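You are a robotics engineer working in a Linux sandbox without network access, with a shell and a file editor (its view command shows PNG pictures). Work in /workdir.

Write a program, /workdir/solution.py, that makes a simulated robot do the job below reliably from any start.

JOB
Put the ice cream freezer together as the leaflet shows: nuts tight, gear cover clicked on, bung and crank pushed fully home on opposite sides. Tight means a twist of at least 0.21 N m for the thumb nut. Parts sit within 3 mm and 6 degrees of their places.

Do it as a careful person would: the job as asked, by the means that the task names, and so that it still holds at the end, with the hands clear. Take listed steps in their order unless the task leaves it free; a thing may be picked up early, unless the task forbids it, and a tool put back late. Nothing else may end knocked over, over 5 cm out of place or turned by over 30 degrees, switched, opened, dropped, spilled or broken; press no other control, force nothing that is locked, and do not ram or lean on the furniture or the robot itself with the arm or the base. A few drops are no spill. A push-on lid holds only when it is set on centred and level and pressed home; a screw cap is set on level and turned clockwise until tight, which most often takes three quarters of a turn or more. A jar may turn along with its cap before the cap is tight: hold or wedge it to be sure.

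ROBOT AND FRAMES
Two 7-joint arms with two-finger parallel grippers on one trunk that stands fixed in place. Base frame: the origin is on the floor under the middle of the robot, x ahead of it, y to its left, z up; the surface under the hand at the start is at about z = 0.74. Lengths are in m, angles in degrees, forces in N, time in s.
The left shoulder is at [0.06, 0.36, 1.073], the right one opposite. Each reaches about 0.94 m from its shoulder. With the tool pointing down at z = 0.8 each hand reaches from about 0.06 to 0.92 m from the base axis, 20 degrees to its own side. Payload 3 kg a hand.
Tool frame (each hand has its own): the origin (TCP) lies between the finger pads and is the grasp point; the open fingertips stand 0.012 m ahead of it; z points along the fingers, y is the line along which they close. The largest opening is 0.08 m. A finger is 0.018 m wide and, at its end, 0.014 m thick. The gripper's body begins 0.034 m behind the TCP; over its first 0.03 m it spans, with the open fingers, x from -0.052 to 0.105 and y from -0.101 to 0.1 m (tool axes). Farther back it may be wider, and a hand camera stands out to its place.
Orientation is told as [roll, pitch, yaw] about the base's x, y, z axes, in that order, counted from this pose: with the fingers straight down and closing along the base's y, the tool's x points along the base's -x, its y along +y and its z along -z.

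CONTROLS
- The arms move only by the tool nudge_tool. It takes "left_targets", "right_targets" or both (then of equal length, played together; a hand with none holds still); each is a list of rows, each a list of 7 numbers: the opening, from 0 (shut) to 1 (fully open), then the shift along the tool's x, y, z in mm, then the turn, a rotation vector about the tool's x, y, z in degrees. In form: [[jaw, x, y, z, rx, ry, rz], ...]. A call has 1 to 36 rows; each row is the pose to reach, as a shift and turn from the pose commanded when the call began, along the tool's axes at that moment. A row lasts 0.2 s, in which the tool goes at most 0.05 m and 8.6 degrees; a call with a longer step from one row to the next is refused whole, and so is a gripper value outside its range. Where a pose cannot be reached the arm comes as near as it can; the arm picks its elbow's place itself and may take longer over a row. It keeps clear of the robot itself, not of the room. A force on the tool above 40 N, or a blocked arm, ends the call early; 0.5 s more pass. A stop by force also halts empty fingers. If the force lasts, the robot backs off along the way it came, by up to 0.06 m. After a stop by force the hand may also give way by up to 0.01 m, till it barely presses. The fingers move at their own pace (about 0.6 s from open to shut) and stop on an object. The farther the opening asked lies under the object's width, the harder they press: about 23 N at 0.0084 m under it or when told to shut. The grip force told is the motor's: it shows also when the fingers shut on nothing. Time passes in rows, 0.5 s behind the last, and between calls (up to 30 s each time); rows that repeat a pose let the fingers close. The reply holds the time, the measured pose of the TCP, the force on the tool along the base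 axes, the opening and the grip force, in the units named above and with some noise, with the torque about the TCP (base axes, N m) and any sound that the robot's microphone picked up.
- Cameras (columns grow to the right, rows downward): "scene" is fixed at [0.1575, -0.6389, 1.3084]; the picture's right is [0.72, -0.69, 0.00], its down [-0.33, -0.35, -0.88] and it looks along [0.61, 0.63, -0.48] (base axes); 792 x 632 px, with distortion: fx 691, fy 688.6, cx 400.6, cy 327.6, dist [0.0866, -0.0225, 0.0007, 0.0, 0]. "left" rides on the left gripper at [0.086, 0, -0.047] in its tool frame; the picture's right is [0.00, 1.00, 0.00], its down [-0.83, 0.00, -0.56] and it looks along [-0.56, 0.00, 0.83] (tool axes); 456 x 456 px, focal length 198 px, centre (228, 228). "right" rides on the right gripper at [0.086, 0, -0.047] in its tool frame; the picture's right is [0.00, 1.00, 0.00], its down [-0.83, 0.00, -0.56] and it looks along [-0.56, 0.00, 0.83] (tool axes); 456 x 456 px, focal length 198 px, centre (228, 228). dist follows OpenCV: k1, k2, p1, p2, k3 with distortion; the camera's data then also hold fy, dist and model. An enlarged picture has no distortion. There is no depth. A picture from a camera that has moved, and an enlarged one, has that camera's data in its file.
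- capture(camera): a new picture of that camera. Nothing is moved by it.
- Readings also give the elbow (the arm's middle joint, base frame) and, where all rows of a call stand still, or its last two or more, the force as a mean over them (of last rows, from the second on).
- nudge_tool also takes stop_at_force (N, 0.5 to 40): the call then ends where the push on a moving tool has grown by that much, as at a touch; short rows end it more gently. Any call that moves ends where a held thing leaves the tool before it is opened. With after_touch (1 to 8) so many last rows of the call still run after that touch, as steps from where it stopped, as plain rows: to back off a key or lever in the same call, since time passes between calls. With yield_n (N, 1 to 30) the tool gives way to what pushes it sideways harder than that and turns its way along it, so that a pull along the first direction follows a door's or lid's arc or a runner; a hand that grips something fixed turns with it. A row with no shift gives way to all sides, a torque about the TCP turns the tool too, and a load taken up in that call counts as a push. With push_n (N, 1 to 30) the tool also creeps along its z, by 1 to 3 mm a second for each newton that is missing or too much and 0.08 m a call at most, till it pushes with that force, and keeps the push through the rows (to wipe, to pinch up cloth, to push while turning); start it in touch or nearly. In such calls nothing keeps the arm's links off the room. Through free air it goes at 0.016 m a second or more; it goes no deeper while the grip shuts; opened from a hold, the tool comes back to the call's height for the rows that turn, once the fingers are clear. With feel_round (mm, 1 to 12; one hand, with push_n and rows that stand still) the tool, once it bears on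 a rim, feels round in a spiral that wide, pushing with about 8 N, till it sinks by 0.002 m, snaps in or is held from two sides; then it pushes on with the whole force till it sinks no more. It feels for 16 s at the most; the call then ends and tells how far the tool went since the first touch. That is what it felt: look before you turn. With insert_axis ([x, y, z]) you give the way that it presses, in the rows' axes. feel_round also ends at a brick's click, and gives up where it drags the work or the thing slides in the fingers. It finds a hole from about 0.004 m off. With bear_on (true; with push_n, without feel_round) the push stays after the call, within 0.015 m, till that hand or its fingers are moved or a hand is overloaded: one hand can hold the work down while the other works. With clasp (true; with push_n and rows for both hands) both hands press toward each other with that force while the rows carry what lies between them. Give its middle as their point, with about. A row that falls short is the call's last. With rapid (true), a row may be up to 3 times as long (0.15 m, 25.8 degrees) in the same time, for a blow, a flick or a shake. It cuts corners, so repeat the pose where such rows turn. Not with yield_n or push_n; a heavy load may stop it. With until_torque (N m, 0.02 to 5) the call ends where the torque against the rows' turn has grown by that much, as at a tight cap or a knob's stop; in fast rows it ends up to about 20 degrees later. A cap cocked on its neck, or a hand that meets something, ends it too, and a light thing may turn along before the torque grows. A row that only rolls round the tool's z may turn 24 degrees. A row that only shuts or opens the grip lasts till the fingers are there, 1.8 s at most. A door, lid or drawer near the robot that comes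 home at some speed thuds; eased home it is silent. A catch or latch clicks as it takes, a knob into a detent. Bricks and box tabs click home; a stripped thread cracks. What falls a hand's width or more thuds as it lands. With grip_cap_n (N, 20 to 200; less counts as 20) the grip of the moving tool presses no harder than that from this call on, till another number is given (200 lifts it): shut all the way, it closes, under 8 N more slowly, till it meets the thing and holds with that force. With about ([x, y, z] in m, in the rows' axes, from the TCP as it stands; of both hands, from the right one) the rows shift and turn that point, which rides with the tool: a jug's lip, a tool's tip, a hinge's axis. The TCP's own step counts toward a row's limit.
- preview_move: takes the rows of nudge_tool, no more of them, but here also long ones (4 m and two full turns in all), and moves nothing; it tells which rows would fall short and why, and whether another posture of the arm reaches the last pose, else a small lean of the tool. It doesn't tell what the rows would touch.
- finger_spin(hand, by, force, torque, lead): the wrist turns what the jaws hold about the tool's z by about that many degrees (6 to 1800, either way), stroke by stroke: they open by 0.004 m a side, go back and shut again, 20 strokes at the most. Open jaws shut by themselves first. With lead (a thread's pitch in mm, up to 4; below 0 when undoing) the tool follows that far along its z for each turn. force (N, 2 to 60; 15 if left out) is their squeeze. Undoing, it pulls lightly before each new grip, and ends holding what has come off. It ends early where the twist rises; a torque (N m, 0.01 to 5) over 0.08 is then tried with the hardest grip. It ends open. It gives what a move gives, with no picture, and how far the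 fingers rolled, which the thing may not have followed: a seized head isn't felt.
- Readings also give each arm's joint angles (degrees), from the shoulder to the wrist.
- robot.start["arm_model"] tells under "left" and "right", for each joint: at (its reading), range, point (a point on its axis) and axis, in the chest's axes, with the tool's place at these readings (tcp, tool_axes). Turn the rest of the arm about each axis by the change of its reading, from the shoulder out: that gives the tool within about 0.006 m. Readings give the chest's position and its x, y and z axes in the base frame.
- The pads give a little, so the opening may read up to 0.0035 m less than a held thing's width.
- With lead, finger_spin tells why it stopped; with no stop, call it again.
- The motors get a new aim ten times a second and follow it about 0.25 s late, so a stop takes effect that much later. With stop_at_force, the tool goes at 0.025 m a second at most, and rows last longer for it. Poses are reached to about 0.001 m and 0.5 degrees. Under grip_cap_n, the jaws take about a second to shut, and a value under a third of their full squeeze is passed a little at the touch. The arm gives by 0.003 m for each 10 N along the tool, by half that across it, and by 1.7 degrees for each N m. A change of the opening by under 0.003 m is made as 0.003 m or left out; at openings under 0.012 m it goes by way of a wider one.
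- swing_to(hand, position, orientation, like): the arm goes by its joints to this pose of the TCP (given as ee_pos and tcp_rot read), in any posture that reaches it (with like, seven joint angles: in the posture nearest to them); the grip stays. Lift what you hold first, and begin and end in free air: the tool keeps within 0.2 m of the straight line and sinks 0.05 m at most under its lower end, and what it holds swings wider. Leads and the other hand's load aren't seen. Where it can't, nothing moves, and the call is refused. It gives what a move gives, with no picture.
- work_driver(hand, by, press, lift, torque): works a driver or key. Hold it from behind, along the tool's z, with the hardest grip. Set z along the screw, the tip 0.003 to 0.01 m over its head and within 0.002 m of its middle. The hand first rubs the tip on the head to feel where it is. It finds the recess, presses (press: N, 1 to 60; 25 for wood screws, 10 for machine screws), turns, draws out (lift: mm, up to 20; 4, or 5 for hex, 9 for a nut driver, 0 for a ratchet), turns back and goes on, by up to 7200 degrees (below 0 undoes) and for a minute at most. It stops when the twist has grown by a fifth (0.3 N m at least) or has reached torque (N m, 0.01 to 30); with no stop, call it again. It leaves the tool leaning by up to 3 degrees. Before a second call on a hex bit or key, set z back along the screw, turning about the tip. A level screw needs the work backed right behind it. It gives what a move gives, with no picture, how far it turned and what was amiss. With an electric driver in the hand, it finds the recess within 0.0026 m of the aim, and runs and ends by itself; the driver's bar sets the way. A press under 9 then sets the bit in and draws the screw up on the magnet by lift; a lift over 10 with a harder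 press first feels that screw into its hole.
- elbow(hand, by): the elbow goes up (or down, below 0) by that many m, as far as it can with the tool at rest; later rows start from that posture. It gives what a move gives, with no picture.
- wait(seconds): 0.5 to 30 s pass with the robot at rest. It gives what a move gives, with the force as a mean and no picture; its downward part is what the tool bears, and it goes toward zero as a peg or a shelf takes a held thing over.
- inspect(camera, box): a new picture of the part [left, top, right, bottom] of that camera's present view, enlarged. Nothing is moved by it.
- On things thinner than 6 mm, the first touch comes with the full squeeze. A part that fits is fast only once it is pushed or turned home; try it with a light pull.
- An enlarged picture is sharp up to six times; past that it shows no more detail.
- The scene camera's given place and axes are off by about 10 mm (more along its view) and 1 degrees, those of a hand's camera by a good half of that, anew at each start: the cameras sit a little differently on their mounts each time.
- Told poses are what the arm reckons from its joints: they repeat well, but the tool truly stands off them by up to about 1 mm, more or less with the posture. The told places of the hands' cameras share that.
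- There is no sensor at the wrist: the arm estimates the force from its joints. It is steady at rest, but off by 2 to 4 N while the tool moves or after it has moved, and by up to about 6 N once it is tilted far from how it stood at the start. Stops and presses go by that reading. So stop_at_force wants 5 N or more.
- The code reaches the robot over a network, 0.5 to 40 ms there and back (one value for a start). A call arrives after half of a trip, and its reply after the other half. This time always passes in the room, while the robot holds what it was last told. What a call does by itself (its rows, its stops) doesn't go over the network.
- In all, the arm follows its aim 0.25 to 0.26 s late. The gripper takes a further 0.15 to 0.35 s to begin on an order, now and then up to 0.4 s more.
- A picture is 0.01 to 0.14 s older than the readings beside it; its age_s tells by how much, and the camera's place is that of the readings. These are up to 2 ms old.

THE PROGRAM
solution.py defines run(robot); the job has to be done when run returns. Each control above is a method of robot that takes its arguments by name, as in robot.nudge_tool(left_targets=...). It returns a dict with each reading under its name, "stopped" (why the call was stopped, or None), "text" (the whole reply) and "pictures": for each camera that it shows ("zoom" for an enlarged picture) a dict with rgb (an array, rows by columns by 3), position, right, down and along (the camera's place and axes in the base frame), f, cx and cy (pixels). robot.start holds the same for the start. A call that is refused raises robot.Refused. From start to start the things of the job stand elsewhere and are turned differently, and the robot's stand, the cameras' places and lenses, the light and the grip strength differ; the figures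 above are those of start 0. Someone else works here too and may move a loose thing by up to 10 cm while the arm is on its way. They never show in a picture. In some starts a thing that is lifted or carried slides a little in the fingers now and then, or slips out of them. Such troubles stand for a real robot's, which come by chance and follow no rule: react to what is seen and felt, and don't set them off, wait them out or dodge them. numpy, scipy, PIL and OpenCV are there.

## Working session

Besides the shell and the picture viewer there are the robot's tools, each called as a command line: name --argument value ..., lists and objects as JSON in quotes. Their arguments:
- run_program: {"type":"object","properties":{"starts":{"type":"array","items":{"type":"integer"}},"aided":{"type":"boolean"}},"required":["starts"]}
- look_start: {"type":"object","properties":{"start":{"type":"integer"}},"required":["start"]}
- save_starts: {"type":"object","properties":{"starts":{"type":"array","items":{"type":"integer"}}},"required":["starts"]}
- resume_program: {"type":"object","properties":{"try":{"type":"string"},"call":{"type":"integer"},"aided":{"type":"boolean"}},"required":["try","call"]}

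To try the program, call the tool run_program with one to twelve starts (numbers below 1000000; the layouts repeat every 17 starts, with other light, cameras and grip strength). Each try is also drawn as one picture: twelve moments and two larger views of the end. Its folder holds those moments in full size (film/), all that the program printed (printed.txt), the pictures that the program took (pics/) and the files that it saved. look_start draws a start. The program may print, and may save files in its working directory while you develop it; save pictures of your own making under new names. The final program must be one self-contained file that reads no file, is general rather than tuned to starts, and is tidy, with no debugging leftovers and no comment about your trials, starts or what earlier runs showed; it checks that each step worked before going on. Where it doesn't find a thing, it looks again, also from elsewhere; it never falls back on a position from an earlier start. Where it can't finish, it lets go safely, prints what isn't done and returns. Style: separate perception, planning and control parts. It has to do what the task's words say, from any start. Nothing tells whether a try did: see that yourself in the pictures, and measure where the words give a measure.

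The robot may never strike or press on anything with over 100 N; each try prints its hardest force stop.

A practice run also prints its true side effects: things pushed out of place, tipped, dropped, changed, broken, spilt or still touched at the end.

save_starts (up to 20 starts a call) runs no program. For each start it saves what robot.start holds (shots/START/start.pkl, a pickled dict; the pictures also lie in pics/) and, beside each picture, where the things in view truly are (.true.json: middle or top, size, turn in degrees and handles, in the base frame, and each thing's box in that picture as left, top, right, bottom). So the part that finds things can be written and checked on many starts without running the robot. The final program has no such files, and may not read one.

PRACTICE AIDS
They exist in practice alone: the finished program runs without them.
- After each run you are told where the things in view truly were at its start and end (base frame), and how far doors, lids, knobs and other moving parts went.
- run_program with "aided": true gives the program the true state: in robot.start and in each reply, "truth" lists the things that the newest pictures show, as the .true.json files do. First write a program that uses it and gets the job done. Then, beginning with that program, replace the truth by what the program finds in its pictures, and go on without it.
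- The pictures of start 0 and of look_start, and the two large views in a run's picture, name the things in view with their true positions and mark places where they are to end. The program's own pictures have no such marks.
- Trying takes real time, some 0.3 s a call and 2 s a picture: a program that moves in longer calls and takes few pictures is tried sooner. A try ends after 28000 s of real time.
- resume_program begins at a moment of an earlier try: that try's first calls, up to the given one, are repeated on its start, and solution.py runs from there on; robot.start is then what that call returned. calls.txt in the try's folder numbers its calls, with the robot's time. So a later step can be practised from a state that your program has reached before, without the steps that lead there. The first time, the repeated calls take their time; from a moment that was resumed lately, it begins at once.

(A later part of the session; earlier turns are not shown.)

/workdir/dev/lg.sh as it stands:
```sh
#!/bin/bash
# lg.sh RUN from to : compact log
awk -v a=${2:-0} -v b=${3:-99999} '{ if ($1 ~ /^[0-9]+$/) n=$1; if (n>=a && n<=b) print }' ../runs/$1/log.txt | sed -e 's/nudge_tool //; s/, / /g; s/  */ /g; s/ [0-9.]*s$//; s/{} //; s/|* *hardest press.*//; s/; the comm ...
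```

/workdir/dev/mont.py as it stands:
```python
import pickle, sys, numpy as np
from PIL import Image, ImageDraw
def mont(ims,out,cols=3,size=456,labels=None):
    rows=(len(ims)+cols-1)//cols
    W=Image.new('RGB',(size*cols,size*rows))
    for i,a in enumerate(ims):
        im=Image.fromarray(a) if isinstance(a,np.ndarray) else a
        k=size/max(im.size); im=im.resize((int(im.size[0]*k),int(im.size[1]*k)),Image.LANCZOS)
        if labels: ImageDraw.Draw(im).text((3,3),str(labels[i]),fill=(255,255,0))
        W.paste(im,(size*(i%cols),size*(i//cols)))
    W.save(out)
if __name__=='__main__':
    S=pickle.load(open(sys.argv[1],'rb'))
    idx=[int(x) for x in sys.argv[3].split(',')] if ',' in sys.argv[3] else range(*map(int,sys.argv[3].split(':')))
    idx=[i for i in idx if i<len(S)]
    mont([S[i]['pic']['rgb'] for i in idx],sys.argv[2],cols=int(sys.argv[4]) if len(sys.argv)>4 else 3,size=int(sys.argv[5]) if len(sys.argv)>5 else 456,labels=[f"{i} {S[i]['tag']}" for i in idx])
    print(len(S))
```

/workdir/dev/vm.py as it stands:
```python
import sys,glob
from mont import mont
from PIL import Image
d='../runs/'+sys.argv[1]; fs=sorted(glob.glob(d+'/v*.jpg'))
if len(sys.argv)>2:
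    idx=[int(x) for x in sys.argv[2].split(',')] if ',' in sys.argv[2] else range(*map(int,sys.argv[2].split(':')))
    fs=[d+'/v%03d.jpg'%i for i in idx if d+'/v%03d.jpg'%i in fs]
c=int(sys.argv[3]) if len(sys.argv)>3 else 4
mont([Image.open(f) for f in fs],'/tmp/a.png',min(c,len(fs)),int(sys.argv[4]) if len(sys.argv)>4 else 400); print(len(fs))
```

```bash
cd /workdir/dev; grep -n "^##" ../runs/042_start57/log.txt | tail -28 | cut -c1-200; ./lg.sh 042_start57 479 560 230
```

```text
368:## [328] grip second nut left [610.8 220.2 753.5] rot [-180.   -0.  120.]
392:## [349] release second nut [0.2 0.3 4.7] rot [ -0.   -0.4 149.8]
436:## [392] holds_fast False
452:## [407] holds_fast True
459:## [413] DONE second nut [  -0.7 -103.4  187. ] rot [ -0.   -0.4 149.8] short -1.0 clicks 0
460:## [413] checkpoint gear_413
468:## [420] grip gear left [620.9 436.1 763. ] rot [-180.    -0.  -178.5]
487:## [437] release gear [-0.3  0.5  1. ] rot [-0.   0.   0.3]
494:## [443] DONE gear [ -0.   -1.8 188. ] rot [ -0.    0.  179.7] short 0.0 clicks 0
495:## [443] checkpoint cover_443
496:## [443] grip cover right [ 846.6 -303.1  782. ] rot [-180.   12. -150.]
515:## [460] release cover [-0.4  0.4  1.5] rot [ -0.2  -0.1 134.9]
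528:## [472] DONE cover [ -0.4  -0.6 195.3] rot [ -0.2  -0.1 135.2] short 0.3 clicks 1
529:## [472] checkpoint crank_472
537:## [479] grip crank right [ 573.5 -131.7  755. ] rot [180.    0.  -92.6]
560:## [499] release crank [17.3  0.1  1.7] rot [-0.   0.3  0.3]
577:## [515] TROUBLE the crank is not home ['_run_module_as_main', '_run_code', 'fit', 'verify']
578:## [515] checkpoint recover_515
582:## [518] checkpoint crank_518
603:## [538] TROUBLE the crank is not home ['_run_module_as_main', '_run_code', 'fit', 'verify']
604:## [538] checkpoint recover_538
608:## [541] checkpoint crank_541
629:## [561] TROUBLE the crank is not home ['_run_module_as_main', '_run_code', 'fit', 'verify']
630:## [561] checkpoint recover_561
634:## [564] checkpoint crank_564
655:## [584] DONE crank [104.7  -1.3 198.1] rot [-0.   0.3  0.6] short 1.1 clicks 0
656:## [584] checkpoint recover_584
661:## [588] real s 1846
480 right 7 [0.5 -121.5 103.1 102.9 1.6 -1.8 -23.8] -> [0.48 -0.359 1.0073] [-0.1 3.1 48.8] F [-0.1 -0.6 0.2] Tz 0.17 gap 0.0421 0 t 893.6
481 right 11 [0.5 -242.2 79.7 169.3 0.9 -3.0 -38.6] {'stop_at_force': 15} -> [0.5724 -0.1312 0.8256] [0.2 0.0 87.8] F [0.0 -0.7 -1.0] Tz 0.14 gap 0.0421 0 t 906.6
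# agree crank [0.9 0.89] [ 572.7 -123.2 752. ] rot [ 90. 0. -92.5] v153
483 right 2 [0.5 0.0 -0.1 35.6 0.2 -0.0 0.3] -> [0.5724 -0.1313 0.7903] [0.2 0.0 87.3] F [0.8 -0.1 1.5] Tz 0.25 gap 0.0421 0 t 907.6
484 right 2 [0.5 -0.1 -0.0 27.3 0.2 0.0 -0.2] {'stop_at_force': 10} -> [0.5727 -0.1312 0.7625] [-0.5 -0.2 87.3] F [2.4 -1.7 -0.7] Tz 0.25 gap 0.0421 0 t 909.2
485 right 1 [0.5 0.1 0.4 7.5 -0.5 0.2 -0.2] {'stop_at_force': 10} -> [0.5716 -0.1313 0.7554] [0.2 0.0 87.8] F [0.5 -1.5 0.1] Tz 0.14 gap 0.0421 0 t 910.0
486 right 2 [0.0 0.0 0.0 0.0 0.0 0.0 0.0] -> [0.5718 -0.1314 0.7546] [0.3 0.0 87.8] F [0.9 -1.4 -0.2] Tz 0.19 gap 0.023 22 t 911.3
487 right 3 [0.0 0.0 0.1 -10.0 0.0 0.0 0.0] -> [0.5716 -0.1313 0.7644] [0.3 0.0 87.8] F [-1.0 -2.2 -1.9] Tz 0.13 gap 0.023 22 t 912.4
488 right 3 [0.0 0.0 0.1 -20.0 0.0 0.0 0.0] -> [0.5717 -0.1313 0.7847] [0.3 0.0 87.8] F [0.3 -1.5 -1.0] Tz 0.07 gap 0.023 22 t 913.5
# agree crank [0.93 0.91] right [-8.3 0.6 2. ] rot [-89.9 0.4 -0.1] v154
490 right 15 [0.0 -59.8 20.6 -153.1 -85.8 -32.1 31.7] -> [0.5545 -0.0698 0.9387] [90.1 -0.2 46.9] F [-0.1 -2.6 -2.4] Tz -0.11 gap 0.023 22 t 917.3
491 right 1 [0.0 0.9 -0.8 -0.4 -0.2 0.1 0.2] {'stop_at_force': 10} -> [0.554 -0.0712 0.9368] [90.3 0.3 47.0] F [0.7 -2.0 -2.3] Tz 0.06 gap 0.023 22 t 918.0
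# agree crank [0.82 0.89] right [-8.1 -0.1 0.7] rot [-89.8 -0.2 -0.4] v155
# agree tub [0.61 0.79] [669.8 53. 739.5] rot [ -0.1 -0.3 -132.9] v157
# agree frame [0.51 0.79] tub [ -1. -0.8 178. ] rot [ 0.1 0.4 -0.1] v159
494 right 1 [0.0 -1.6 2.7 -0.7 -0.1 0.7 0.4] {'stop_at_force': 10} -> [0.5556 -0.071 0.9397] [90.3 0.5 47.7] F [0.5 -2.4 -1.1] Tz -0.25 gap 0.023 22 t 919.4
495 right 3 [0.0 -12.4 -0.2 0.2 -0.1 0.0 0.2] {'stop_at_force': 10} -> [0.5634 -0.0613 0.9393] [90.9 0.7 47.9] F [-0.1 -2.5 -1.1] Tz -0.03 gap 0.023 22 t 920.5
# agree crank [0.83 0.88] right [-7.9 0.4 0.5] rot [-90.1 -0.2 -0.7] v161
# agree tub [0.82 0.79] [669.4 53.9 739.2] rot [ -0.4 0.1 -132.6] v163
# agree frame [0.83 0.76] tub [ -2.3 -0.5 177.9] rot [ 0.1 0.4 -0.5] v165
498 right 1 [0.0 -0.5 -1.8 -0.3 0.5 -0.4 -0.1] {'stop_at_force': 10} -> [0.5649 -0.061 0.9373] [90.2 1.0 47.3] F [1.6 -2.1 -1.9] Tz 0.21 gap 0.023 22 t 921.9
499 right 19 [0.0 -27.2 0.7 0.7 -0.2 0.2 -0.4] {'stop_at_force': 15.0} -> [0.5819 -0.0415 0.9392] [90.3 0.2 47.4] F [-1.8 -4.5 2.6] Tz -0.05 gap 0.0232 22 t 926.2
## [499] release crank [17.3 0.1 1.7] rot [-0. 0.3 0.3]
500 right 2 [0.5 0.0 0.0 0.0 0.0 0.0 0.0] -> [0.582 -0.0414 0.9391] [90.3 0.1 47.4] F [-1.5 -2.3 -1.1] Tz -0.03 gap 0.0382 0 t 928.0
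501 right 2 [0.5 0.0 0.0 -15.0 0.0 0.0 0.0] -> [0.5933 -0.0512 0.9373] [90.3 0.1 47.4] F [-2.2 -0.9 -0.5] Tz -0.06 gap 0.0382 0 t 928.9
502 right 2 [0.5 0.0 0.0 -25.0 0.0 0.0 0.0] -> [0.6118 -0.0677 0.9378] [90.2 0.0 47.4] F [-1.0 -2.3 0.2] Tz 0.0 gap 0.0382 0 t 929.8
503 right 14 [0.2 43.1 39.9 40.5 90.0 -6.3 -6.3] -> [0.5531 -0.0725 0.9779] [0.1 -7.8 47.7] F [1.4 -1.7 -1.6] Tz 0.04 gap 0.0143 0 t 933.2
504 right 2 [0.2 5.0 0.3 38.2 0.1 -0.2 0.3] {'stop_at_force': 15} -> [0.5528 -0.0711 0.9399] [0.2 -7.8 47.3] F [1.0 -1.1 0.0] Tz 0.37 gap 0.0143 0 t 935.3
505 right 2 [0.0 0.0 0.0 0.0 0.0 0.0 0.0] -> [0.5523 -0.0721 0.9399] [0.2 -7.8 47.3] F [0.8 -0.8 0.8] Tz 0.32 gap 0.0 17 t 936.6
506 right 2 [0.0 -9.2 -0.4 -9.0 0.0 0.0 0.0] -> [0.5586 -0.0662 0.9494] [0.2 -7.7 47.3] F [-0.8 -1.9 -1.0] Tz -0.07 gap 0.0 16 t 937.5
507 right 36 [0.0 -53.0 0.2 6.5 -0.0 -0.1 -0.0] {'stop_at_force': 32.0} -> [0.582 -0.0442 0.9464] [0.1 -6.4 47.1] F [-0.8 -3.2 -0.3] Tz 0.29 gap 0.0 17 t 944.0 stopped in row 30 (right hand): FORCE
508 right 3 [0.0 19.9 -0.1 -2.2 0.0 0.0 0.0] -> [0.5689 -0.0588 0.9464] [0.1 -6.6 47.0] F [0.4 0.4 -0.5] Tz 0.11 gap 0.0 17 t 945.1
509 right 2 [0.5 0.0 0.0 0.0 0.0 0.0 0.0] -> [0.5689 -0.0588 0.9464] [0.1 -6.6 47.0] F [0.5 0.4 -0.5] Tz 0.1 gap 0.04 0 t 946.5
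510 left 1 [0.4 7.8 -0.0 -1.6 0.0 0.0 0.0] -> [0.7113 0.101 0.9369] [-0.1 -11.2 -132.9] F [0.5 0.3 -0.6] Tz 0.09 gap 0.0297 0 t 947.2
511 left 4 [0.4 -13.6 -0.1 -68.7 0.0 0.0 0.0] -> [0.7117 0.1017 1.0073] [0.0 -11.1 -132.9] F [0.6 0.7 0.2] Tz -0.24 gap 0.0297 0 t 948.5
512 left 18 [0.4 69.8 -484.8 -128.5 -5.8 11.0 -108.0] -> [0.4209 0.5001 1.1205] [-0.1 5.2 -25.1] F [0.9 -0.6 0.2] Tz 0.04 gap 0.0297 0 t 952.9
513 right 5 [0.8 -48.2 3.5 -93.9 0.2 6.6 2.0] -> [0.5911 -0.0288 1.0452] [-0.2 0.2 45.2] F [0.3 -0.6 -2.1] Tz 0.31 gap 0.06 0 t 954.5
# agree tub [0.69 0.78] [675.2 62.1 740.6] rot [ -0. -0.2 -130.5] v167
# agree crank [0.8 0.71] tub [106.6 -2.3 200.5] rot [-0. 0.3 -0.1] v169
## [515] TROUBLE the crank is not home ['_run_module_as_main' '_run_code' 'fit' 'verify']
## [515] checkpoint recover_515
516 wait right 0 {'seconds': 1} -> [0.5912 -0.0292 1.0452] [-0.2 0.2 45.1] F [0.2 -0.7 -2.1] Tz 0.31 gap 0.06 0 t 956.8
517 left 2 [0.5 0.0 0.0 0.0 0.0 0.0 0.0] -> [0.4208 0.5 1.1205] [-0.1 5.2 -25.2] F [0.9 0.5 0.3] Tz 0.06 gap 0.0416 0 t 958.1
518 right 2 [0.9 0.0 0.0 0.0 0.0 0.0 0.0] -> [0.5912 -0.0291 1.0452] [-0.2 0.2 45.2] F [0.2 -0.9 -2.0] Tz 0.32 gap 0.072 0 t 959.4
## [518] checkpoint crank_518
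519 right 18 [0.9 455.0 -210.6 -72.5 -1.1 4.8 20.2] -> [0.4193 -0.4999 1.1182] [0.4 4.8 24.9] F [1.9 -1.0 -0.6] Tz 0.13 gap 0.072 0 t 963.6
520 left 15 [0.4 -376.2 -202.1 81.8 9.0 5.3 -63.1] -> [0.6676 0.1611 1.0058] [0.3 10.9 38.7] F [0.5 0.5 0.9] Tz 0.22 gap 0.0297 0 t 967.2
521 left 3 [0.4 0.2 -72.4 20.5 2.4 1.3 -10.6] {'stop_at_force': 15} -> [0.71 0.1017 0.9856] [-0.4 12.2 49.4] F [0.6 1.5 0.8] Tz 0.09 gap 0.0297 0 t 970.7
# agree tub [0.69 0.75] [678.6 64. 739.8] rot [ 0.1 1.4 -130.7] v171
523 left 3 [0.4 -8.7 -0.2 48.8 -0.3 -1.6 0.1] {'stop_at_force': 10} -> [0.7092 0.1007 0.9359] [0.0 10.8 49.4] F [1.4 0.6 0.1] Tz 0.21 gap 0.0297 0 t 973.6
524 left 5 [0.4 9.4 -0.5 1.9 0.1 -0.2 0.1] {'stop_at_force': 6} -> [0.706 0.0968 0.9359] [-0.1 10.7 49.4] F [1.3 1.1 0.0] Tz 0.09 gap 0.0297 0 t 975.4 stopped in row 5 (left hand): FORCE
# agree tub [0.78 0.79] [676.7 63.3 740. ] rot [ -0.4 0.4 -131.7] v172
526 right 11 [0.2 -209.6 209.9 94.2 0.4 -7.9 -14.5] -> [0.5127 -0.2249 1.0072] [0.0 -3.1 39.2] F [0.4 -2.8 -0.3] Tz 0.17 gap 0.0138 0 t 978.6
527 right 7 [0.2 -148.9 95.7 76.3 -0.9 -4.9 -9.1] {'stop_at_force': 15} -> [0.5694 -0.0535 0.9393] [0.1 -8.0 48.5] F [-0.2 -1.0 0.2] Tz 0.12 gap 0.0138 0 t 986.8
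528 right 2 [0.0 0.0 0.0 0.0 0.0 0.0 0.0] -> [0.5694 -0.0534 0.9393] [0.1 -8.0 48.5] F [0.0 -1.1 0.4] Tz 0.12 gap 0.0 18 t 988.1
529 right 2 [0.0 -9.1 -1.5 -9.4 0.0 0.0 0.0] -> [0.5758 -0.049 0.9499] [0.1 -8.0 48.5] F [2.0 -0.2 -0.6] Tz 0.16 gap 0.0 18 t 989.1
530 right 36 [0.0 -52.5 0.1 7.0 0.0 0.0 0.0] {'stop_at_force': 32.0} -> [0.5887 -0.0365 0.9501] [0.4 -7.4 48.6] F [-0.5 -2.9 0.1] Tz 0.39 gap 0.0 17 t 993.5 stopped in row 19 (right hand): FORCE
531 right 3 [0.0 19.9 0.1 -2.4 0.0 0.0 0.0] -> [0.5749 -0.0504 0.9491] [0.1 -8.0 48.6] F [1.8 -0.6 -1.0] Tz 0.35 gap 0.0 17 t 994.6
532 right 2 [0.5 0.0 0.0 0.0 0.0 0.0 0.0] -> [0.575 -0.0504 0.9491] [0.1 -8.0 48.6] F [1.5 -0.5 -1.1] Tz 0.34 gap 0.04 0 t 995.9
533 left 1 [0.4 -7.9 -0.2 -1.4 0.0 0.0 0.0] -> [0.7166 0.1106 0.9368] [-0.1 10.1 49.7] F [-0.2 -1.0 -0.5] Tz 0.23 gap 0.0297 0 t 996.6
534 left 4 [0.4 12.3 -0.1 -68.9 0.0 0.0 0.0] -> [0.7168 0.1107 1.007] [-0.2 10.0 49.7] F [1.5 0.1 -0.7] Tz 0.14 gap 0.0297 0 t 997.9
535 left 18 [0.4 -83.7 477.7 -131.2 -9.9 -4.1 74.1] -> [0.4199 0.5006 1.1203] [-0.2 4.9 -25.3] F [-0.5 2.2 0.1] Tz 0.01 gap 0.0297 0 t 1002.3
536 right 4 [0.8 -19.2 -7.6 -85.4 -2.7 -12.0 -11.1] -> [0.5852 -0.0501 1.0372] [0.1 -19.9 59.8] F [-0.4 -1.1 -0.5] Tz 0.11 gap 0.06 0 t 1003.6
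# agree tub [0.75 0.66] [681.2 69.1 739.6] rot [ -0.1 -0.5 -130.4] v173
# agree crank [0.8 0.96] tub [107.3 -1.5 200.2] rot [-0. 0.3 0.3] v175
## [538] TROUBLE the crank is not home ['_run_module_as_main' '_run_code' 'fit' 'verify']
## [538] checkpoint recover_538
539 wait right 0 {'seconds': 1} -> [0.5854 -0.0501 1.037] [0.0 -19.9 59.8] F [-0.4 -1.2 -0.4] Tz 0.1 gap 0.06 0 t 1006.1
540 left 2 [0.5 0.0 0.0 0.0 0.0 0.0 0.0] -> [0.4203 0.5002 1.1203] [-0.1 5.0 -25.2] F [-0.9 2.2 -0.3] Tz 0.0 gap 0.0416 0 t 1007.4
541 right 2 [0.9 0.0 0.0 0.0 0.0 0.0 0.0] -> [0.5854 -0.05 1.037] [0.1 -19.9 59.8] F [-0.3 -1.5 -0.3] Tz 0.12 gap 0.072 0 t 1008.7
## [541] checkpoint crank_541
542 right 17 [0.9 415.7 -83.0 -238.9 4.6 24.1 34.8] -> [0.419 -0.5004 1.1198] [0.1 4.9 25.1] F [0.8 -0.3 -1.4] Tz 0.07 gap 0.072 0 t 1012.9
543 left 15 [0.4 -378.6 -193.3 83.8 9.0 5.7 -63.2] -> [0.6736 0.1686 1.0032] [0.2 11.2 38.8] F [1.5 0.3 -0.8] Tz -0.04 gap 0.0297 0 t 1017.2
544 left 3 [0.4 -0.1 -72.5 19.2 2.4 1.3 -10.6] {'stop_at_force': 15} -> [0.7159 0.1096 0.9848] [-0.1 12.7 49.6] F [0.6 0.3 0.6] Tz -0.02 gap 0.0297 0 t 1021.5
# agree tub [0.67 0.77] [684.9 72.1 739.9] rot [ -0.1 1.3 -130.5] v177
546 left 3 [0.4 -9.8 -0.8 47.9 -0.2 -2.0 0.0] {'stop_at_force': 10} -> [0.7158 0.1085 0.9353] [0.0 10.7 49.6] F [0.6 1.7 -1.1] Tz 0.19 gap 0.0297 0 t 1024.4
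547 left 5 [0.4 9.0 -0.3 1.2 -0.1 0.0 0.0] {'stop_at_force': 6} -> [0.7124 0.1052 0.936] [0.0 10.7 49.6] F [0.3 1.7 -1.3] Tz 0.08 gap 0.0299 0 t 1026.2 stopped in row 5 (left hand): FORCE
# agree tub [0.8 0.83] [683.6 71.2 739.9] rot [ -0.4 0.5 -131.2] v178
549 right 12 [0.2 -230.3 224.3 99.6 0.3 -8.5 -15.6] -> [0.5239 -0.2022 1.0007] [-0.1 -3.6 40.7] F [0.6 -2.8 -1.0] Tz 0.12 gap 0.014 0 t 1029.5
550 right 6 [0.2 -137.7 81.1 70.7 -0.9 -4.4 -8.0] {'stop_at_force': 15} -> [0.579 -0.0497 0.9388] [-0.1 -8.0 48.5] F [0.1 -1.1 -0.6] Tz 0.35 gap 0.014 0 t 1037.0
551 right 2 [0.0 0.0 0.0 0.0 0.0 0.0 0.0] -> [0.579 -0.0497 0.9388] [-0.1 -8.0 48.5] F [-0.1 -1.0 -0.9] Tz 0.35 gap 0.0 17 t 1038.3
552 right 2 [0.0 -9.7 1.3 -9.4 0.0 0.0 0.0] -> [0.5835 -0.0425 0.9499] [-0.1 -8.0 48.5] F [0.7 -1.5 -1.0] Tz 0.19 gap 0.0 17 t 1039.2
553 right 36 [0.0 -53.4 0.2 7.4 0.0 0.0 0.0] {'stop_at_force': 32.0} -> [0.5982 -0.0283 0.9458] [0.1 -6.6 48.3] F [0.9 -2.2 0.5] Tz 0.16 gap 0.0 17 t 1044.0 stopped in row 21 (right hand): FORCE
554 right 3 [0.0 19.9 -0.2 -2.1 0.0 0.0 0.0] -> [0.5848 -0.0436 0.9454] [0.1 -6.8 48.3] F [1.1 -0.5 -0.5] Tz 0.17 gap 0.0 17 t 1045.1
555 right 2 [0.5 0.0 0.0 0.0 0.0 0.0 0.0] -> [0.5849 -0.0435 0.9454] [0.1 -6.7 48.3] F [1.0 -0.4 -0.7] Tz 0.17 gap 0.04 0 t 1046.6
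556 left 1 [0.4 -7.9 -0.2 -1.4 0.0 0.0 0.0] -> [0.7244 0.1199 0.937] [-0.1 9.9 50.1] F [1.8 0.7 -0.9] Tz -0.12 gap 0.0297 0 t 1047.3
557 left 4 [0.4 12.0 -0.1 -69.0 0.0 0.0 0.0] -> [0.724 0.1206 1.0065] [0.0 9.9 50.2] F [-0.1 0.8 -1.1] Tz -0.08 gap 0.0297 0 t 1048.6
558 left 18 [0.4 -75.9 476.4 -128.5 -9.8 -4.2 74.6] -> [0.4205 0.5002 1.1197] [0.0 4.8 -25.1] F [0.6 0.3 -0.4] Tz 0.07 gap 0.0297 0 t 1053.0
559 right 4 [0.8 -17.5 15.1 -89.1 4.3 -13.2 17.8] -> [0.5784 -0.0287 1.0356] [0.1 -20.0 29.8] F [1.0 -0.6 -1.5] Tz 0.08 gap 0.06 0 t 1054.4
# agree tub [0.74 0.73] [689.7 80. 740. ] rot [ -0.3 -0.2 -129.2] v179
# agree crank [0.79 0.95] tub [106.6 -2.6 200.2] rot [-0. 0.3 -1.3] v181
## [561] TROUBLE the crank is not home ['_run_module_as_main' '_run_code' 'fit' 'verify']
## [561] checkpoint recover_561
```

```bash
cd /workdir/dev; grep -n "TROUBLE" ../runs/042_start65/log.txt ../runs/042_start68/log.txt ../runs/042_start6[0124]/log.txt | cut -c1-200; n=$(grep -m1 -o "^## \[[0-9]*\] checkpoint crank" ../runs/042_start65/log.txt | tr -dc 0-9); ./lg.sh 042_start65 $n $((n+60)) 200
```

```text
../runs/042_start65/log.txt:569:## [510] TROUBLE the tub is not where it should be ['insert', 'line_up', 'sight', 'see_tub', 'lose']
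../runs/042_start65/log.txt:610:## [547] TROUBLE the tub is not where it should be ['insert', 'line_up', 'sight', 'see_tub', 'lose']
../runs/042_start68/log.txt:35:## [32] TROUBLE the load slipped out of the left hand ['set_aside', 'set_down', 'travel', 'follow', 'play']
../runs/042_start68/log.txt:38:## [33] TROUBLE the first nut is not where it should be ['_run_module_as_main', '_run_code', 'recover', 'lose']
../runs/042_start68/log.txt:489:## [439] TROUBLE the second nut is not home ['_run_module_as_main', '_run_code', 'fit', 'verify']
../runs/042_start68/log.txt:573:## [511] TROUBLE the load slipped out of the right hand ['fit', 'insert', 'travel', 'follow', 'play']
../runs/042_start68/log.txt:577:## [513] TROUBLE the cover is not where it should be ['_run_module_as_main', '_run_code', 'recover', 'lose']
../runs/042_start68/log.txt:600:## [534] TROUBLE the right arm fell short ['_run_code', 'fit', 'insert', 'travel', 'follow']
../runs/042_start68/log.txt:624:## [553] TROUBLE the right arm fell short ['_run_code', 'fit', 'insert', 'travel', 'follow']
../runs/042_start68/log.txt:647:## [571] TROUBLE the right arm fell short ['_run_code', 'fit', 'insert', 'travel', 'follow']
../runs/042_start68/log.txt:670:## [589] TROUBLE the right arm fell short ['_run_code', 'fit', 'insert', 'travel', 'follow']
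../runs/042_start68/log.txt:676:## [592] TROUBLE the load slipped out of the right hand ['recover', 'set_down', 'travel', 'follow', 'play']
../runs/042_start68/log.txt:679:## [593] TROUBLE the cover is not where it should be ['_run_module_as_main', '_run_code', 'recover', 'lose']
../runs/042_start68/log.txt:702:## [614] TROUBLE the right arm fell short ['_run_code', 'fit', 'insert', 'travel', 'follow']
../runs/042_start68/log.txt:725:## [632] TROUBLE the right arm fell short ['_run_code', 'fit', 'insert', 'travel', 'follow']
../runs/042_start68/log.txt:758:## [635] TROUBLE the load slipped out of the right hand ['recover', 'set_down', 'travel', 'follow', 'play']
../runs/042_start68/log.txt:761:## [636] TROUBLE the cover is not where it should be ['_run_module_as_main', '_run_code', 'withdraw', 'recover', 'lose']
../runs/042_start60/log.txt:373:## [333] TROUBLE the load slipped out of the right hand ['fit', 'insert', 'travel', 'follow', 'play']
../runs/042_start60/log.txt:377:## [335] TROUBLE the second nut is not where it should be ['_run_module_as_main', '_run_code', 'recover', 'lose']
../runs/042_start61/log.txt:69:## [63] TROUBLE the load slipped out of the left hand ['pick_up', 'shift_by', 'move', 'follow', 'play']
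../runs/042_start61/log.txt:72:## [64] TROUBLE the second nut is not where it should be ['_run_module_as_main', '_run_code', 'recover', 'lose']
../runs/042_start61/log.txt:538:## [478] TROUBLE the load slipped out of the right hand ['fit', 'insert', 'travel', 'follow', 'play']
../runs/042_start61/log.txt:543:## [481] TROUBLE the crank is not where it should be ['_run_module_as_main', '_run_code', 'recover', 'lose']
../runs/042_start62/log.txt:351:## [312] TROUBLE the second nut is not where it should be ['fit', 'insert', 'pick_up', 'grip', 'lose']
../runs/042_start62/log.txt:560:## [498] TROUBLE the crank is not where it should be ['fit', 'insert', 'pick_up', 'grip', 'lose']
490 right 21 [0.8 238.0 -555.2 -48.3 0.9 4.8 -25.4] -> [0.4223 -0.5018 1.1197] [0.5 4.9 25.4] F [-2.6 -1.6 -0.6] Tz 0.04 gap 0.0598 0 t 916.6
491 left 16 [0.4 -394.7 -220.9 86.6 8.4 5.8 -60.2] -> [0.6757 0.1351 1.0] [0.1 11.3 35.5] F [1.5 0.6 1.2] Tz 0.01 gap 0.0296 0 t 920.5
492 left 2 [0.4 -2.5 -57.3 14.8 1.6 0.6 -7.7] {'stop_at_force': 15} -> [0.7083 0.0889 0.985] [0.2 11.8 43.6] F [0.6 -0.1 0.8] Tz -0.1 gap 0.0296 0 t 923.4
# agree tub [0.87 0.9 ] [670.4 53. 740.2] rot [ -0.1 0.1 -136.7] v142
494 left 3 [0.4 -9.6 -0.5 48.8 0.1 0.1 0.3] {'stop_at_force': 10} -> [0.7086 0.0881 0.9361] [0.1 11.7 43.0] F [0.7 0.2 -0.6] Tz -0.01 gap 0.0296 0 t 926.0
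495 left 5 [0.4 8.9 0.4 2.7 0.1 0.2 -0.3] {'stop_at_force': 6} -> [0.7037 0.084 0.9348] [0.0 12.0 43.6] F [4.4 3.2 -1.4] Tz -0.16 gap 0.0299 1 t 927.5
# agree tub [0.9 0.76] [670.3 53.1 740. ] rot [ -0. 0.1 -136.6] v143
## [496] grip crank right [ 585.7 -242.6 755. ] rot [180. 0. -64.4]
497 right 6 [0.5 -107.2 61.5 103.3 2.6 -1.6 -34.2] -> [0.4851 -0.4037 1.008] [0.2 3.4 59.5] F [-2.6 -1.4 0.9] Tz 0.35 gap 0.0422 0 t 929.3
498 right 9 [0.5 -200.4 -5.5 171.4 1.8 -3.0 -56.1] {'stop_at_force': 15} -> [0.5859 -0.2416 0.8254] [-0.2 0.0 115.7] F [-5.0 -3.8 1.7] Tz 0.21 gap 0.0422 0 t 940.3
# agree crank [0.9 0.9] [ 583.3 -236.3 752. ] rot [ 90. 0. -64.3] v144
500 right 2 [0.5 2.1 0.2 35.4 -0.2 -0.0 -0.0] -> [0.5868 -0.2444 0.79] [-0.2 0.0 115.7] F [-2.5 -2.7 1.5] Tz 0.13 gap 0.0422 0 t 941.3
501 right 2 [0.5 -0.9 -0.2 27.0 -0.2 -0.0 -0.0] {'stop_at_force': 10} -> [0.5864 -0.2434 0.7628] [0.3 0.2 115.7] F [-0.6 -0.7 0.9] Tz 0.26 gap 0.0422 0 t 942.9
502 right 1 [0.5 0.2 -0.3 7.8 0.3 -0.2 -0.0] {'stop_at_force': 10} -> [0.5865 -0.2432 0.7549] [-0.1 -0.1 115.7] F [-0.7 -0.6 1.2] Tz 0.17 gap 0.0422 0 t 943.7 ('OTHER' [0.7036 0.0841 0.9352] [5.0 3.1 
503 right 2 [0.0 0.0 0.0 0.0 0.0 0.0 0.0] -> [0.5867 -0.243 0.755] [-0.1 0.0 115.7] F [-0.7 -0.4 1.1] Tz 0.17 gap 0.0228 40 t 945.2
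504 right 3 [0.0 0.0 -0.0 -10.0 0.0 0.0 0.0] -> [0.5869 -0.2431 0.7651] [0.0 -0.1 115.7] F [-0.9 -0.1 -2.6] Tz 0.1 gap 0.0228 40 t 946.3
505 right 3 [0.0 -0.0 0.0 -20.0 0.0 0.0 0.0] -> [0.5871 -0.2435 0.7854] [0.0 -0.1 115.7] F [-0.6 -1.9 -3.8] Tz 0.05 gap 0.0228 40 t 947.4
# agree crank [0.89 0.95] right [-8.4 0.4 3.5] rot [-90.2 1.3 0.3] v145
507 right 15 [0.0 -176.1 -42.4 -152.5 -76.0 -56.9 56.6] -> [0.5494 -0.0676 0.9388] [89.8 -0.4 42.5] F [-4.3 -3.9 -3.3] Tz -0.52 gap 0.0228 40 t 951.2 ('OTHER' [0.7037 0.084 0.9353] [5.0 3.1 -1.2])
508 right 1 [0.0 -0.3 -0.6 0.9 -0.0 -0.0 -0.0] {'stop_at_force': 10} -> [0.5481 -0.0661 0.9376] [89.8 -0.4 42.5] F [-4.5 -3.0 -1.9] Tz -0.48 gap 0.0228 40 t 951.9 ('OTHER' [0.7037 0.084 0.9353] [5.6 2
# agree crank [0.81 0.79] right [-6.7 -1.1 2.8] rot [-90.3 0.4 -0.1] v146
# agree tub [0.44 0.65] NO [668.7 52.5 739.9] rot [ -0.2 -0.3 -135.9] v148
## [510] TROUBLE the tub is not where it should be ['insert' 'line_up' 'sight' 'see_tub' 'lose']
## [510] checkpoint recover_510
511 wait right 0 {'seconds': 1} -> [0.5481 -0.0658 0.9379] [89.7 -0.4 42.5] F [-4.3 -3.2 -2.3] Tz -0.37 gap 0.0228 40 t 954.0
512 left 2 [0.5 0.0 0.0 0.0 0.0 0.0 0.0] -> [0.7038 0.0841 0.9353] [0.0 11.9 43.5] F [1.1 -0.4 -0.9] Tz -0.17 gap 0.0415 0 t 955.7
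513 left 3 [0.5 13.3 0.0 -63.3 0.0 0.0 0.0] -> [0.7015 0.082 0.9996] [0.0 11.9 43.6] F [0.7 -0.3 -1.0] Tz -0.07 gap 0.0415 0 t 956.8
514 right 17 [0.0 386.4 183.6 -234.5 88.2 -9.5 17.9] -> [0.4192 -0.5012 1.1185] [0.1 5.0 24.9] F [0.2 -1.5 -1.8] Tz 0.09 gap 0.0228 40 t 960.8
515 left 5 [1.0 28.8 56.1 -117.0 0.3 -2.0 -1.4] -> [0.6603 0.1207 1.1198] [-0.3 10.3 44.7] F [0.7 0.3 0.5] Tz 0.0 gap 0.0796 0 t 962.3
517 left 15 [1.0 -123.8 127.5 -23.4 -10.5 -6.3 114.4] -> [0.6594 0.2998 1.1213] [0.3 0.2 -70.0] F [0.0 -1.9 1.4] Tz 0.0 gap 0.0796 0 t 965.9
## [518] find tub 2 [670.5 53.1 740. ] rot [ -0. 0. -136.8] [0.82 0.79]
519 left 11 [1.0 270.0 -156.5 1.4 2.3 4.7 -45.0] -> [0.4199 0.4996 1.1197] [0.0 5.0 -24.9] F [2.0 -0.2 0.2] Tz 0.13 gap 0.0796 0 t 971.5
## [519] set_down crank [ 583.3 -236.3 752. ] rot [ 90. 0. -64.3]
520 right 5 [0.0 -83.4 46.8 91.6 2.1 -1.4 -26.2] -> [0.4679 -0.4263 1.0195] [0.2 3.4 51.2] F [-3.2 -2.4 -0.4] Tz 0.06 gap 0.0228 40 t 973.0
521 right 11 [0.0 -230.3 22.7 226.6 2.1 -3.5 -64.4] {'stop_at_force': 15} -> [0.5856 -0.2434 0.7793] [-0.4 0.1 115.6] F [-2.9 -2.7 0.1] Tz 0.25 gap 0.0228 39 t 986.5
522 right 2 [0.0 -0.7 0.3 25.1 -0.1 -0.5 -0.0] {'stop_at_force': 8} -> [0.5853 -0.2426 0.7554] [-0.5 -0.6 115.5] F [-0.7 -1.3 0.6] Tz 0.25 gap 0.0228 40 t 988.0
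523 right 2 [0.5 0.0 0.0 0.0 0.0 0.0 0.0] -> [0.5854 -0.2429 0.7552] [-0.3 -1.0 115.6] F [-1.0 -1.5 0.1] Tz 0.18 gap 0.0428 0 t 989.3
524 right 2 [0.5 -0.3 -0.1 -15.0 0.0 0.0 0.0] -> [0.5849 -0.2425 0.7697] [-0.3 -1.0 115.6] F [-2.7 -2.6 0.1] Tz -0.16 gap 0.0428 0 t 990.2
525 right 3 [0.5 -0.8 -0.2 -45.0 0.0 0.0 0.0] -> [0.5845 -0.2421 0.8143] [-0.3 -1.0 115.6] F [-1.2 -1.2 -1.3] Tz 0.02 gap 0.0428 0 t 991.3
# agree crank [0.92 0.95] [ 582. -235.2 752. ] rot [ 90. 0. -64.4] v152
## [526] checkpoint crank_526
527 right 15 [0.5 156.1 258.2 -309.8 -3.4 4.9 90.6] -> [0.4215 -0.4989 1.1203] [-0.3 4.9 25.2] F [-1.1 -2.0 0.0] Tz 0.08 gap 0.0428 0 t 995.8
528 left 16 [0.4 -394.5 -221.9 84.7 4.3 -11.2 99.2] -> [0.6761 0.1363 1.0007] [-0.3 -10.3 -124.2] F [0.7 -0.4 0.7] Tz 0.03 gap 0.0299 0 t 999.5
529 left 2 [0.4 -18.1 53.6 19.0 2.1 -1.7 12.4] {'stop_at_force': 15} -> [0.7082 0.0883 0.9854] [0.1 -11.6 -136.4] F [0.0 0.2 -0.4] Tz 0.08 gap 0.0299 0 t 1002.5
# agree tub [0.85 0.84] [671.7 52.9 740.2] rot [ -0.1 0.1 -136.9] v153
531 left 3 [0.4 10.8 1.2 48.9 0.3 -0.3 0.5] {'stop_at_force': 10} -> [0.7096 0.0881 0.9346] [0.1 -12.2 -136.9] F [1.6 0.0 1.3] Tz 0.0 gap 0.0299 0 t 1005.1
532 left 5 [0.4 -9.1 0.2 1.2 0.2 0.3 -0.0] {'stop_at_force': 6} -> [0.7049 0.0832 0.9352] [0.0 -11.7 -136.9] F [2.4 0.7 0.8] Tz 0.12 gap 0.0299 0 t 1007.0 stopped in row 5 (left hand): FORCE
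# agree tub [0.89 0.79] [671.4 52.5 740.2] rot [ 0. -0. -137.] v154
## [533] grip crank right [ 585.4 -242.4 755. ] rot [180. 0. -64.4]
534 right 6 [0.5 -107.0 62.3 103.0 2.2 -2.0 -34.2] -> [0.4829 -0.4014 1.0088] [0.0 3.0 59.6] F [-0.6 -1.9 0.2] Tz 0.08 gap 0.0428 0 t 1008.9
535 right 9 [0.5 -198.4 -8.0 173.7 1.5 -2.8 -56.0] {'stop_at_force': 15} -> [0.5869 -0.2431 0.825] [-0.3 0.1 115.5] F [-0.9 -2.7 1.1] Tz 0.29 gap 0.0428 0 t 1019.9
# agree crank [0.91 0.91] [ 581.9 -235.6 752. ] rot [ 90. 0. -64.4] v155
537 right 2 [0.5 -1.0 1.4 35.0 -0.3 -0.1 -0.1] -> [0.5846 -0.2428 0.7908] [0.1 0.3 115.5] F [0.7 -1.2 0.9] Tz 0.24 gap 0.0428 0 t 1021.7
538 right 2 [0.5 0.2 -0.7 27.8 0.1 -0.3 -0.1] {'stop_at_force': 10} -> [0.585 -0.2433 0.7623] [-0.1 -0.4 115.5] F [-0.2 -0.9 1.3] Tz 0.2 gap 0.0428 0 t 1023.3
539 right 1 [0.5 -0.3 -0.5 7.3 -0.1 0.4 -0.1] {'stop_at_force': 10} -> [0.5856 -0.2429 0.7549] [0.1 0.3 116.1] F [-1.4 -0.8 1.2] Tz 0.37 gap 0.0428 0 t 1024.1
540 right 2 [0.0 0.0 0.0 0.0 0.0 0.0 0.0] -> [0.5856 -0.2426 0.7551] [0.2 0.3 116.0] F [-2.1 -0.7 1.7] Tz 0.36 gap 0.0228 40 t 1025.9
541 right 3 [0.0 0.1 0.0 -10.0 0.0 0.0 0.0] -> [0.5853 -0.2425 0.7649] [0.2 0.2 116.0] F [-2.0 -0.8 -2.2] Tz -0.03 gap 0.0228 40 t 1027.0
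542 right 3 [0.0 0.1 0.1 -20.0 0.0 0.0 0.0] -> [0.5852 -0.2427 0.785] [0.2 0.2 116.0] F [-2.1 -3.0 -2.2] Tz 0.12 gap 0.0228 40 t 1028.1
# agree crank [0.9 0.95] right [-8.7 0.5 3.1] rot [-89.9 1. 0.5] v156
544 right 15 [0.0 -174.0 -44.5 -154.4 -76.1 -57.4 56.3] -> [0.5489 -0.0655 0.9385] [89.9 -0.5 42.6] F [-2.4 -3.3 -4.3] Tz -0.25 gap 0.0228 40 t 1032.5
545 right 1 [0.0 0.2 0.2 -0.6 -0.2 0.0 0.0] {'stop_at_force': 10} -> [0.5498 -0.0661 0.9382] [90.3 -0.5 42.6] F [-3.4 -1.5 -3.8] Tz -0.38 gap 0.0228 40 t 1033.2
# agree crank [0.8 0.79] right [-7.6 -1.3 2.5] rot [-89.7 -0.1 0.4] v157
# agree tub [0.45 0.8 ] NO [669.7 52.4 739.2] rot [ -0.1 -0.3 -136.3] v159
## [547] TROUBLE the tub is not where it should be ['insert' 'line_up' 'sight' 'see_tub' 'lose']
## [547] checkpoint recover_547
548 wait right 0 {'seconds': 1} -> [0.5497 -0.066 0.9382] [90.4 -0.5 42.6] F [-3.5 -1.6 -3.8] Tz -0.39 gap 0.0228 40 t 1035.3
549 left 2 [0.5 0.0 0.0 0.0 0.0 0.0 0.0] -> [0.705 0.0832 0.9353] [0.0 -11.7 -136.9] F [1.0 0.8 0.8] Tz 0.13 gap 0.0422 0 t 1036.7
```

```bash
cd /workdir/dev; python3 vm.py 042_start65 146:149 4 456; ./lg.sh 042_start68 425 450 200
```

```text
3
425 left 14 [0.0 0.0 0.0 0.8 0.0 0.0 285.0] {'until_torque': 0.28} -> [0.5914 0.1267 0.9455] [0.0 0.3 -151.9] F [-1.7 0.9 0.2] Tz -0.13 gap 0.0265 21 t 813.7 stopped in row 12 (left hand): the torque 
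426 left 4 [0.0 0.0 0.0 0.0 0.0 0.0 7.0] -> [0.592 0.127 0.9457] [0.0 0.3 -158.0] F [-0.4 0.1 0.4] Tz 0.21 gap 0.027 22 t 815.0
427 left 4 [0.0 0.0 0.0 0.0 0.0 0.0 7.0] -> [0.5916 0.1269 0.9458] [0.0 0.4 -165.4] F [0.4 -1.8 0.0] Tz 0.19 gap 0.0275 21 t 816.3
428 left 4 [0.0 0.0 0.0 0.0 0.0 0.0 7.0] -> [0.5915 0.1267 0.9454] [0.0 0.4 -172.4] F [0.0 -1.1 0.3] Tz -0.04 gap 0.0272 21 t 817.7
429 left 4 [0.0 0.0 0.0 0.0 0.0 0.0 7.0] -> [0.5917 0.1267 0.9454] [0.0 0.5 -179.4] F [-0.6 -0.6 -0.9] Tz -0.25 gap 0.0267 21 t 819.0
430 left 4 [0.0 0.0 0.0 0.0 0.0 0.0 7.0] -> [0.5915 0.1268 0.9455] [-0.2 0.4 173.2] F [0.7 -0.3 0.2] Tz -0.38 gap 0.026 20 t 820.4
431 left 4 [0.0 0.0 0.0 0.0 0.0 0.0 7.0] -> [0.5917 0.1268 0.9455] [-0.1 0.5 167.1] F [-0.7 -1.8 -1.1] Tz 0.26 gap 0.0255 20 t 821.7
432 left 4 [0.0 0.0 0.0 0.0 0.0 0.0 7.0] -> [0.5918 0.1267 0.9455] [-0.3 0.4 159.9] F [-0.8 -0.9 -0.6] Tz 0.26 gap 0.0262 21 t 823.0
433 left 4 [0.0 0.0 0.0 0.0 0.0 0.0 7.0] -> [0.5917 0.1268 0.9456] [-0.2 0.4 152.9] F [-1.1 -0.8 0.2] Tz 0.13 gap 0.027 21 t 824.4
## [433] holds_fast True
434 left 2 [0.5 0.0 0.0 0.0 0.0 0.0 0.0] -> [0.5918 0.1268 0.9456] [-0.2 0.4 152.4] F [-0.8 -0.6 0.0] Tz -0.06 gap 0.04 0 t 825.5
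435 left 2 [0.5 0.1 -0.1 -15.0 0.0 0.0 0.0] -> [0.5915 0.1269 0.9606] [-0.2 0.4 152.5] F [-0.8 -0.2 -0.2] Tz -0.09 gap 0.04 0 t 826.4
436 left 3 [0.5 0.3 -0.2 -45.0 0.0 0.0 0.0] -> [0.5922 0.1269 1.0056] [-0.2 0.4 152.4] F [-0.2 -1.7 1.0] Tz -0.16 gap 0.04 0 t 827.6
437 left 4 [0.8 10.0 -4.7 -31.4 -0.1 -0.4 -27.6] -> [0.6025 0.1263 1.037] [-0.1 -0.4 180.0] F [0.3 0.5 1.0] Tz 0.01 gap 0.06 0 t 829.1
# agree tub [0.87 0.83] [668.2 56.1 740.3] rot [ 0.2 -0.1 -133. ] v122
# agree second nut [0.92 0.96] tub [ -1.3 -102.4 191. ] rot [ -0.1 -0. 134.8] v124
## [439] TROUBLE the second nut is not home ['_run_module_as_main' '_run_code' 'fit' 'verify']
## [439] checkpoint recover_439
440 wait right 0 {'seconds': 1} -> [0.4206 -0.5003 1.1204] [-0.2 5.1 24.8] F [-1.4 -0.4 -0.2] Tz -0.08 gap 0.06 0 t 831.0
441 left 2 [0.9 0.0 0.0 0.0 0.0 0.0 0.0] -> [0.6025 0.1259 1.0367] [-0.1 -0.3 179.7] F [0.2 -0.5 1.1] Tz -0.01 gap 0.072 0 t 832.1
442 right 2 [0.9 0.0 0.0 0.0 0.0 0.0 0.0] -> [0.4206 -0.5003 1.1204] [-0.2 5.1 24.8] F [-1.3 -0.4 -0.2] Tz -0.09 gap 0.072 0 t 833.4
## [442] checkpoint secondnut_442
443 left 2 [0.4 -3.1 -0.5 24.7 -0.1 0.1 -11.4] -> [0.5993 0.1266 1.0126] [-0.2 0.0 -168.7] F [-0.2 0.5 1.4] Tz 0.01 gap 0.036 0 t 835.0
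444 left 3 [0.4 -5.1 -1.7 41.7 -0.2 -0.0 -18.7] {'stop_at_force': 15} -> [0.5946 0.1275 0.9705] [0.0 -0.2 -149.7] F [0.0 -0.5 0.2] Tz 0.0 gap 0.036 0 t 837.2
445 left 4 [0.4 0.0 0.0 -0.0 0.0 0.0 -34.1] -> [0.5949 0.1278 0.9705] [0.0 -0.4 -115.5] F [-0.3 -0.5 0.1] Tz -0.07 gap 0.036 0 t 838.5
# agree second nut [0.96 0.96] tub [ 1. -104.3 188.5] rot [ -0.1 -0. 134.8] v126
447 left 10 [0.4 0.0 0.0 -0.0 0.0 0.0 -180.0] -> [0.5941 0.1278 0.9704] [-0.1 0.0 64.7] F [0.1 0.7 0.3] Tz -0.01 gap 0.036 0 t 841.1
# agree second nut [0.96 0.95] tub [ 0.1 -103.3 188.5] rot [ -0.1 -0. 134.8] v127
449 left 7 [0.4 1.8 2.0 25.9 -0.1 0.0 0.0] {'stop_at_force': 10} -> [0.5917 0.1263 0.9443] [-0.1 0.0 64.2] F [-1.1 -0.9 -0.8] Tz 0.0 gap 0.036 0 t 843.2
450 left 3 [0.4 0.0 0.0 -0.0 0.0 0.0 -10.5] -> [0.5921 0.1268 0.9444] [0.2 0.4 75.0] F [-0.1 0.6 -0.4] Tz 0.07 gap 0.036 0 t 844.3
```

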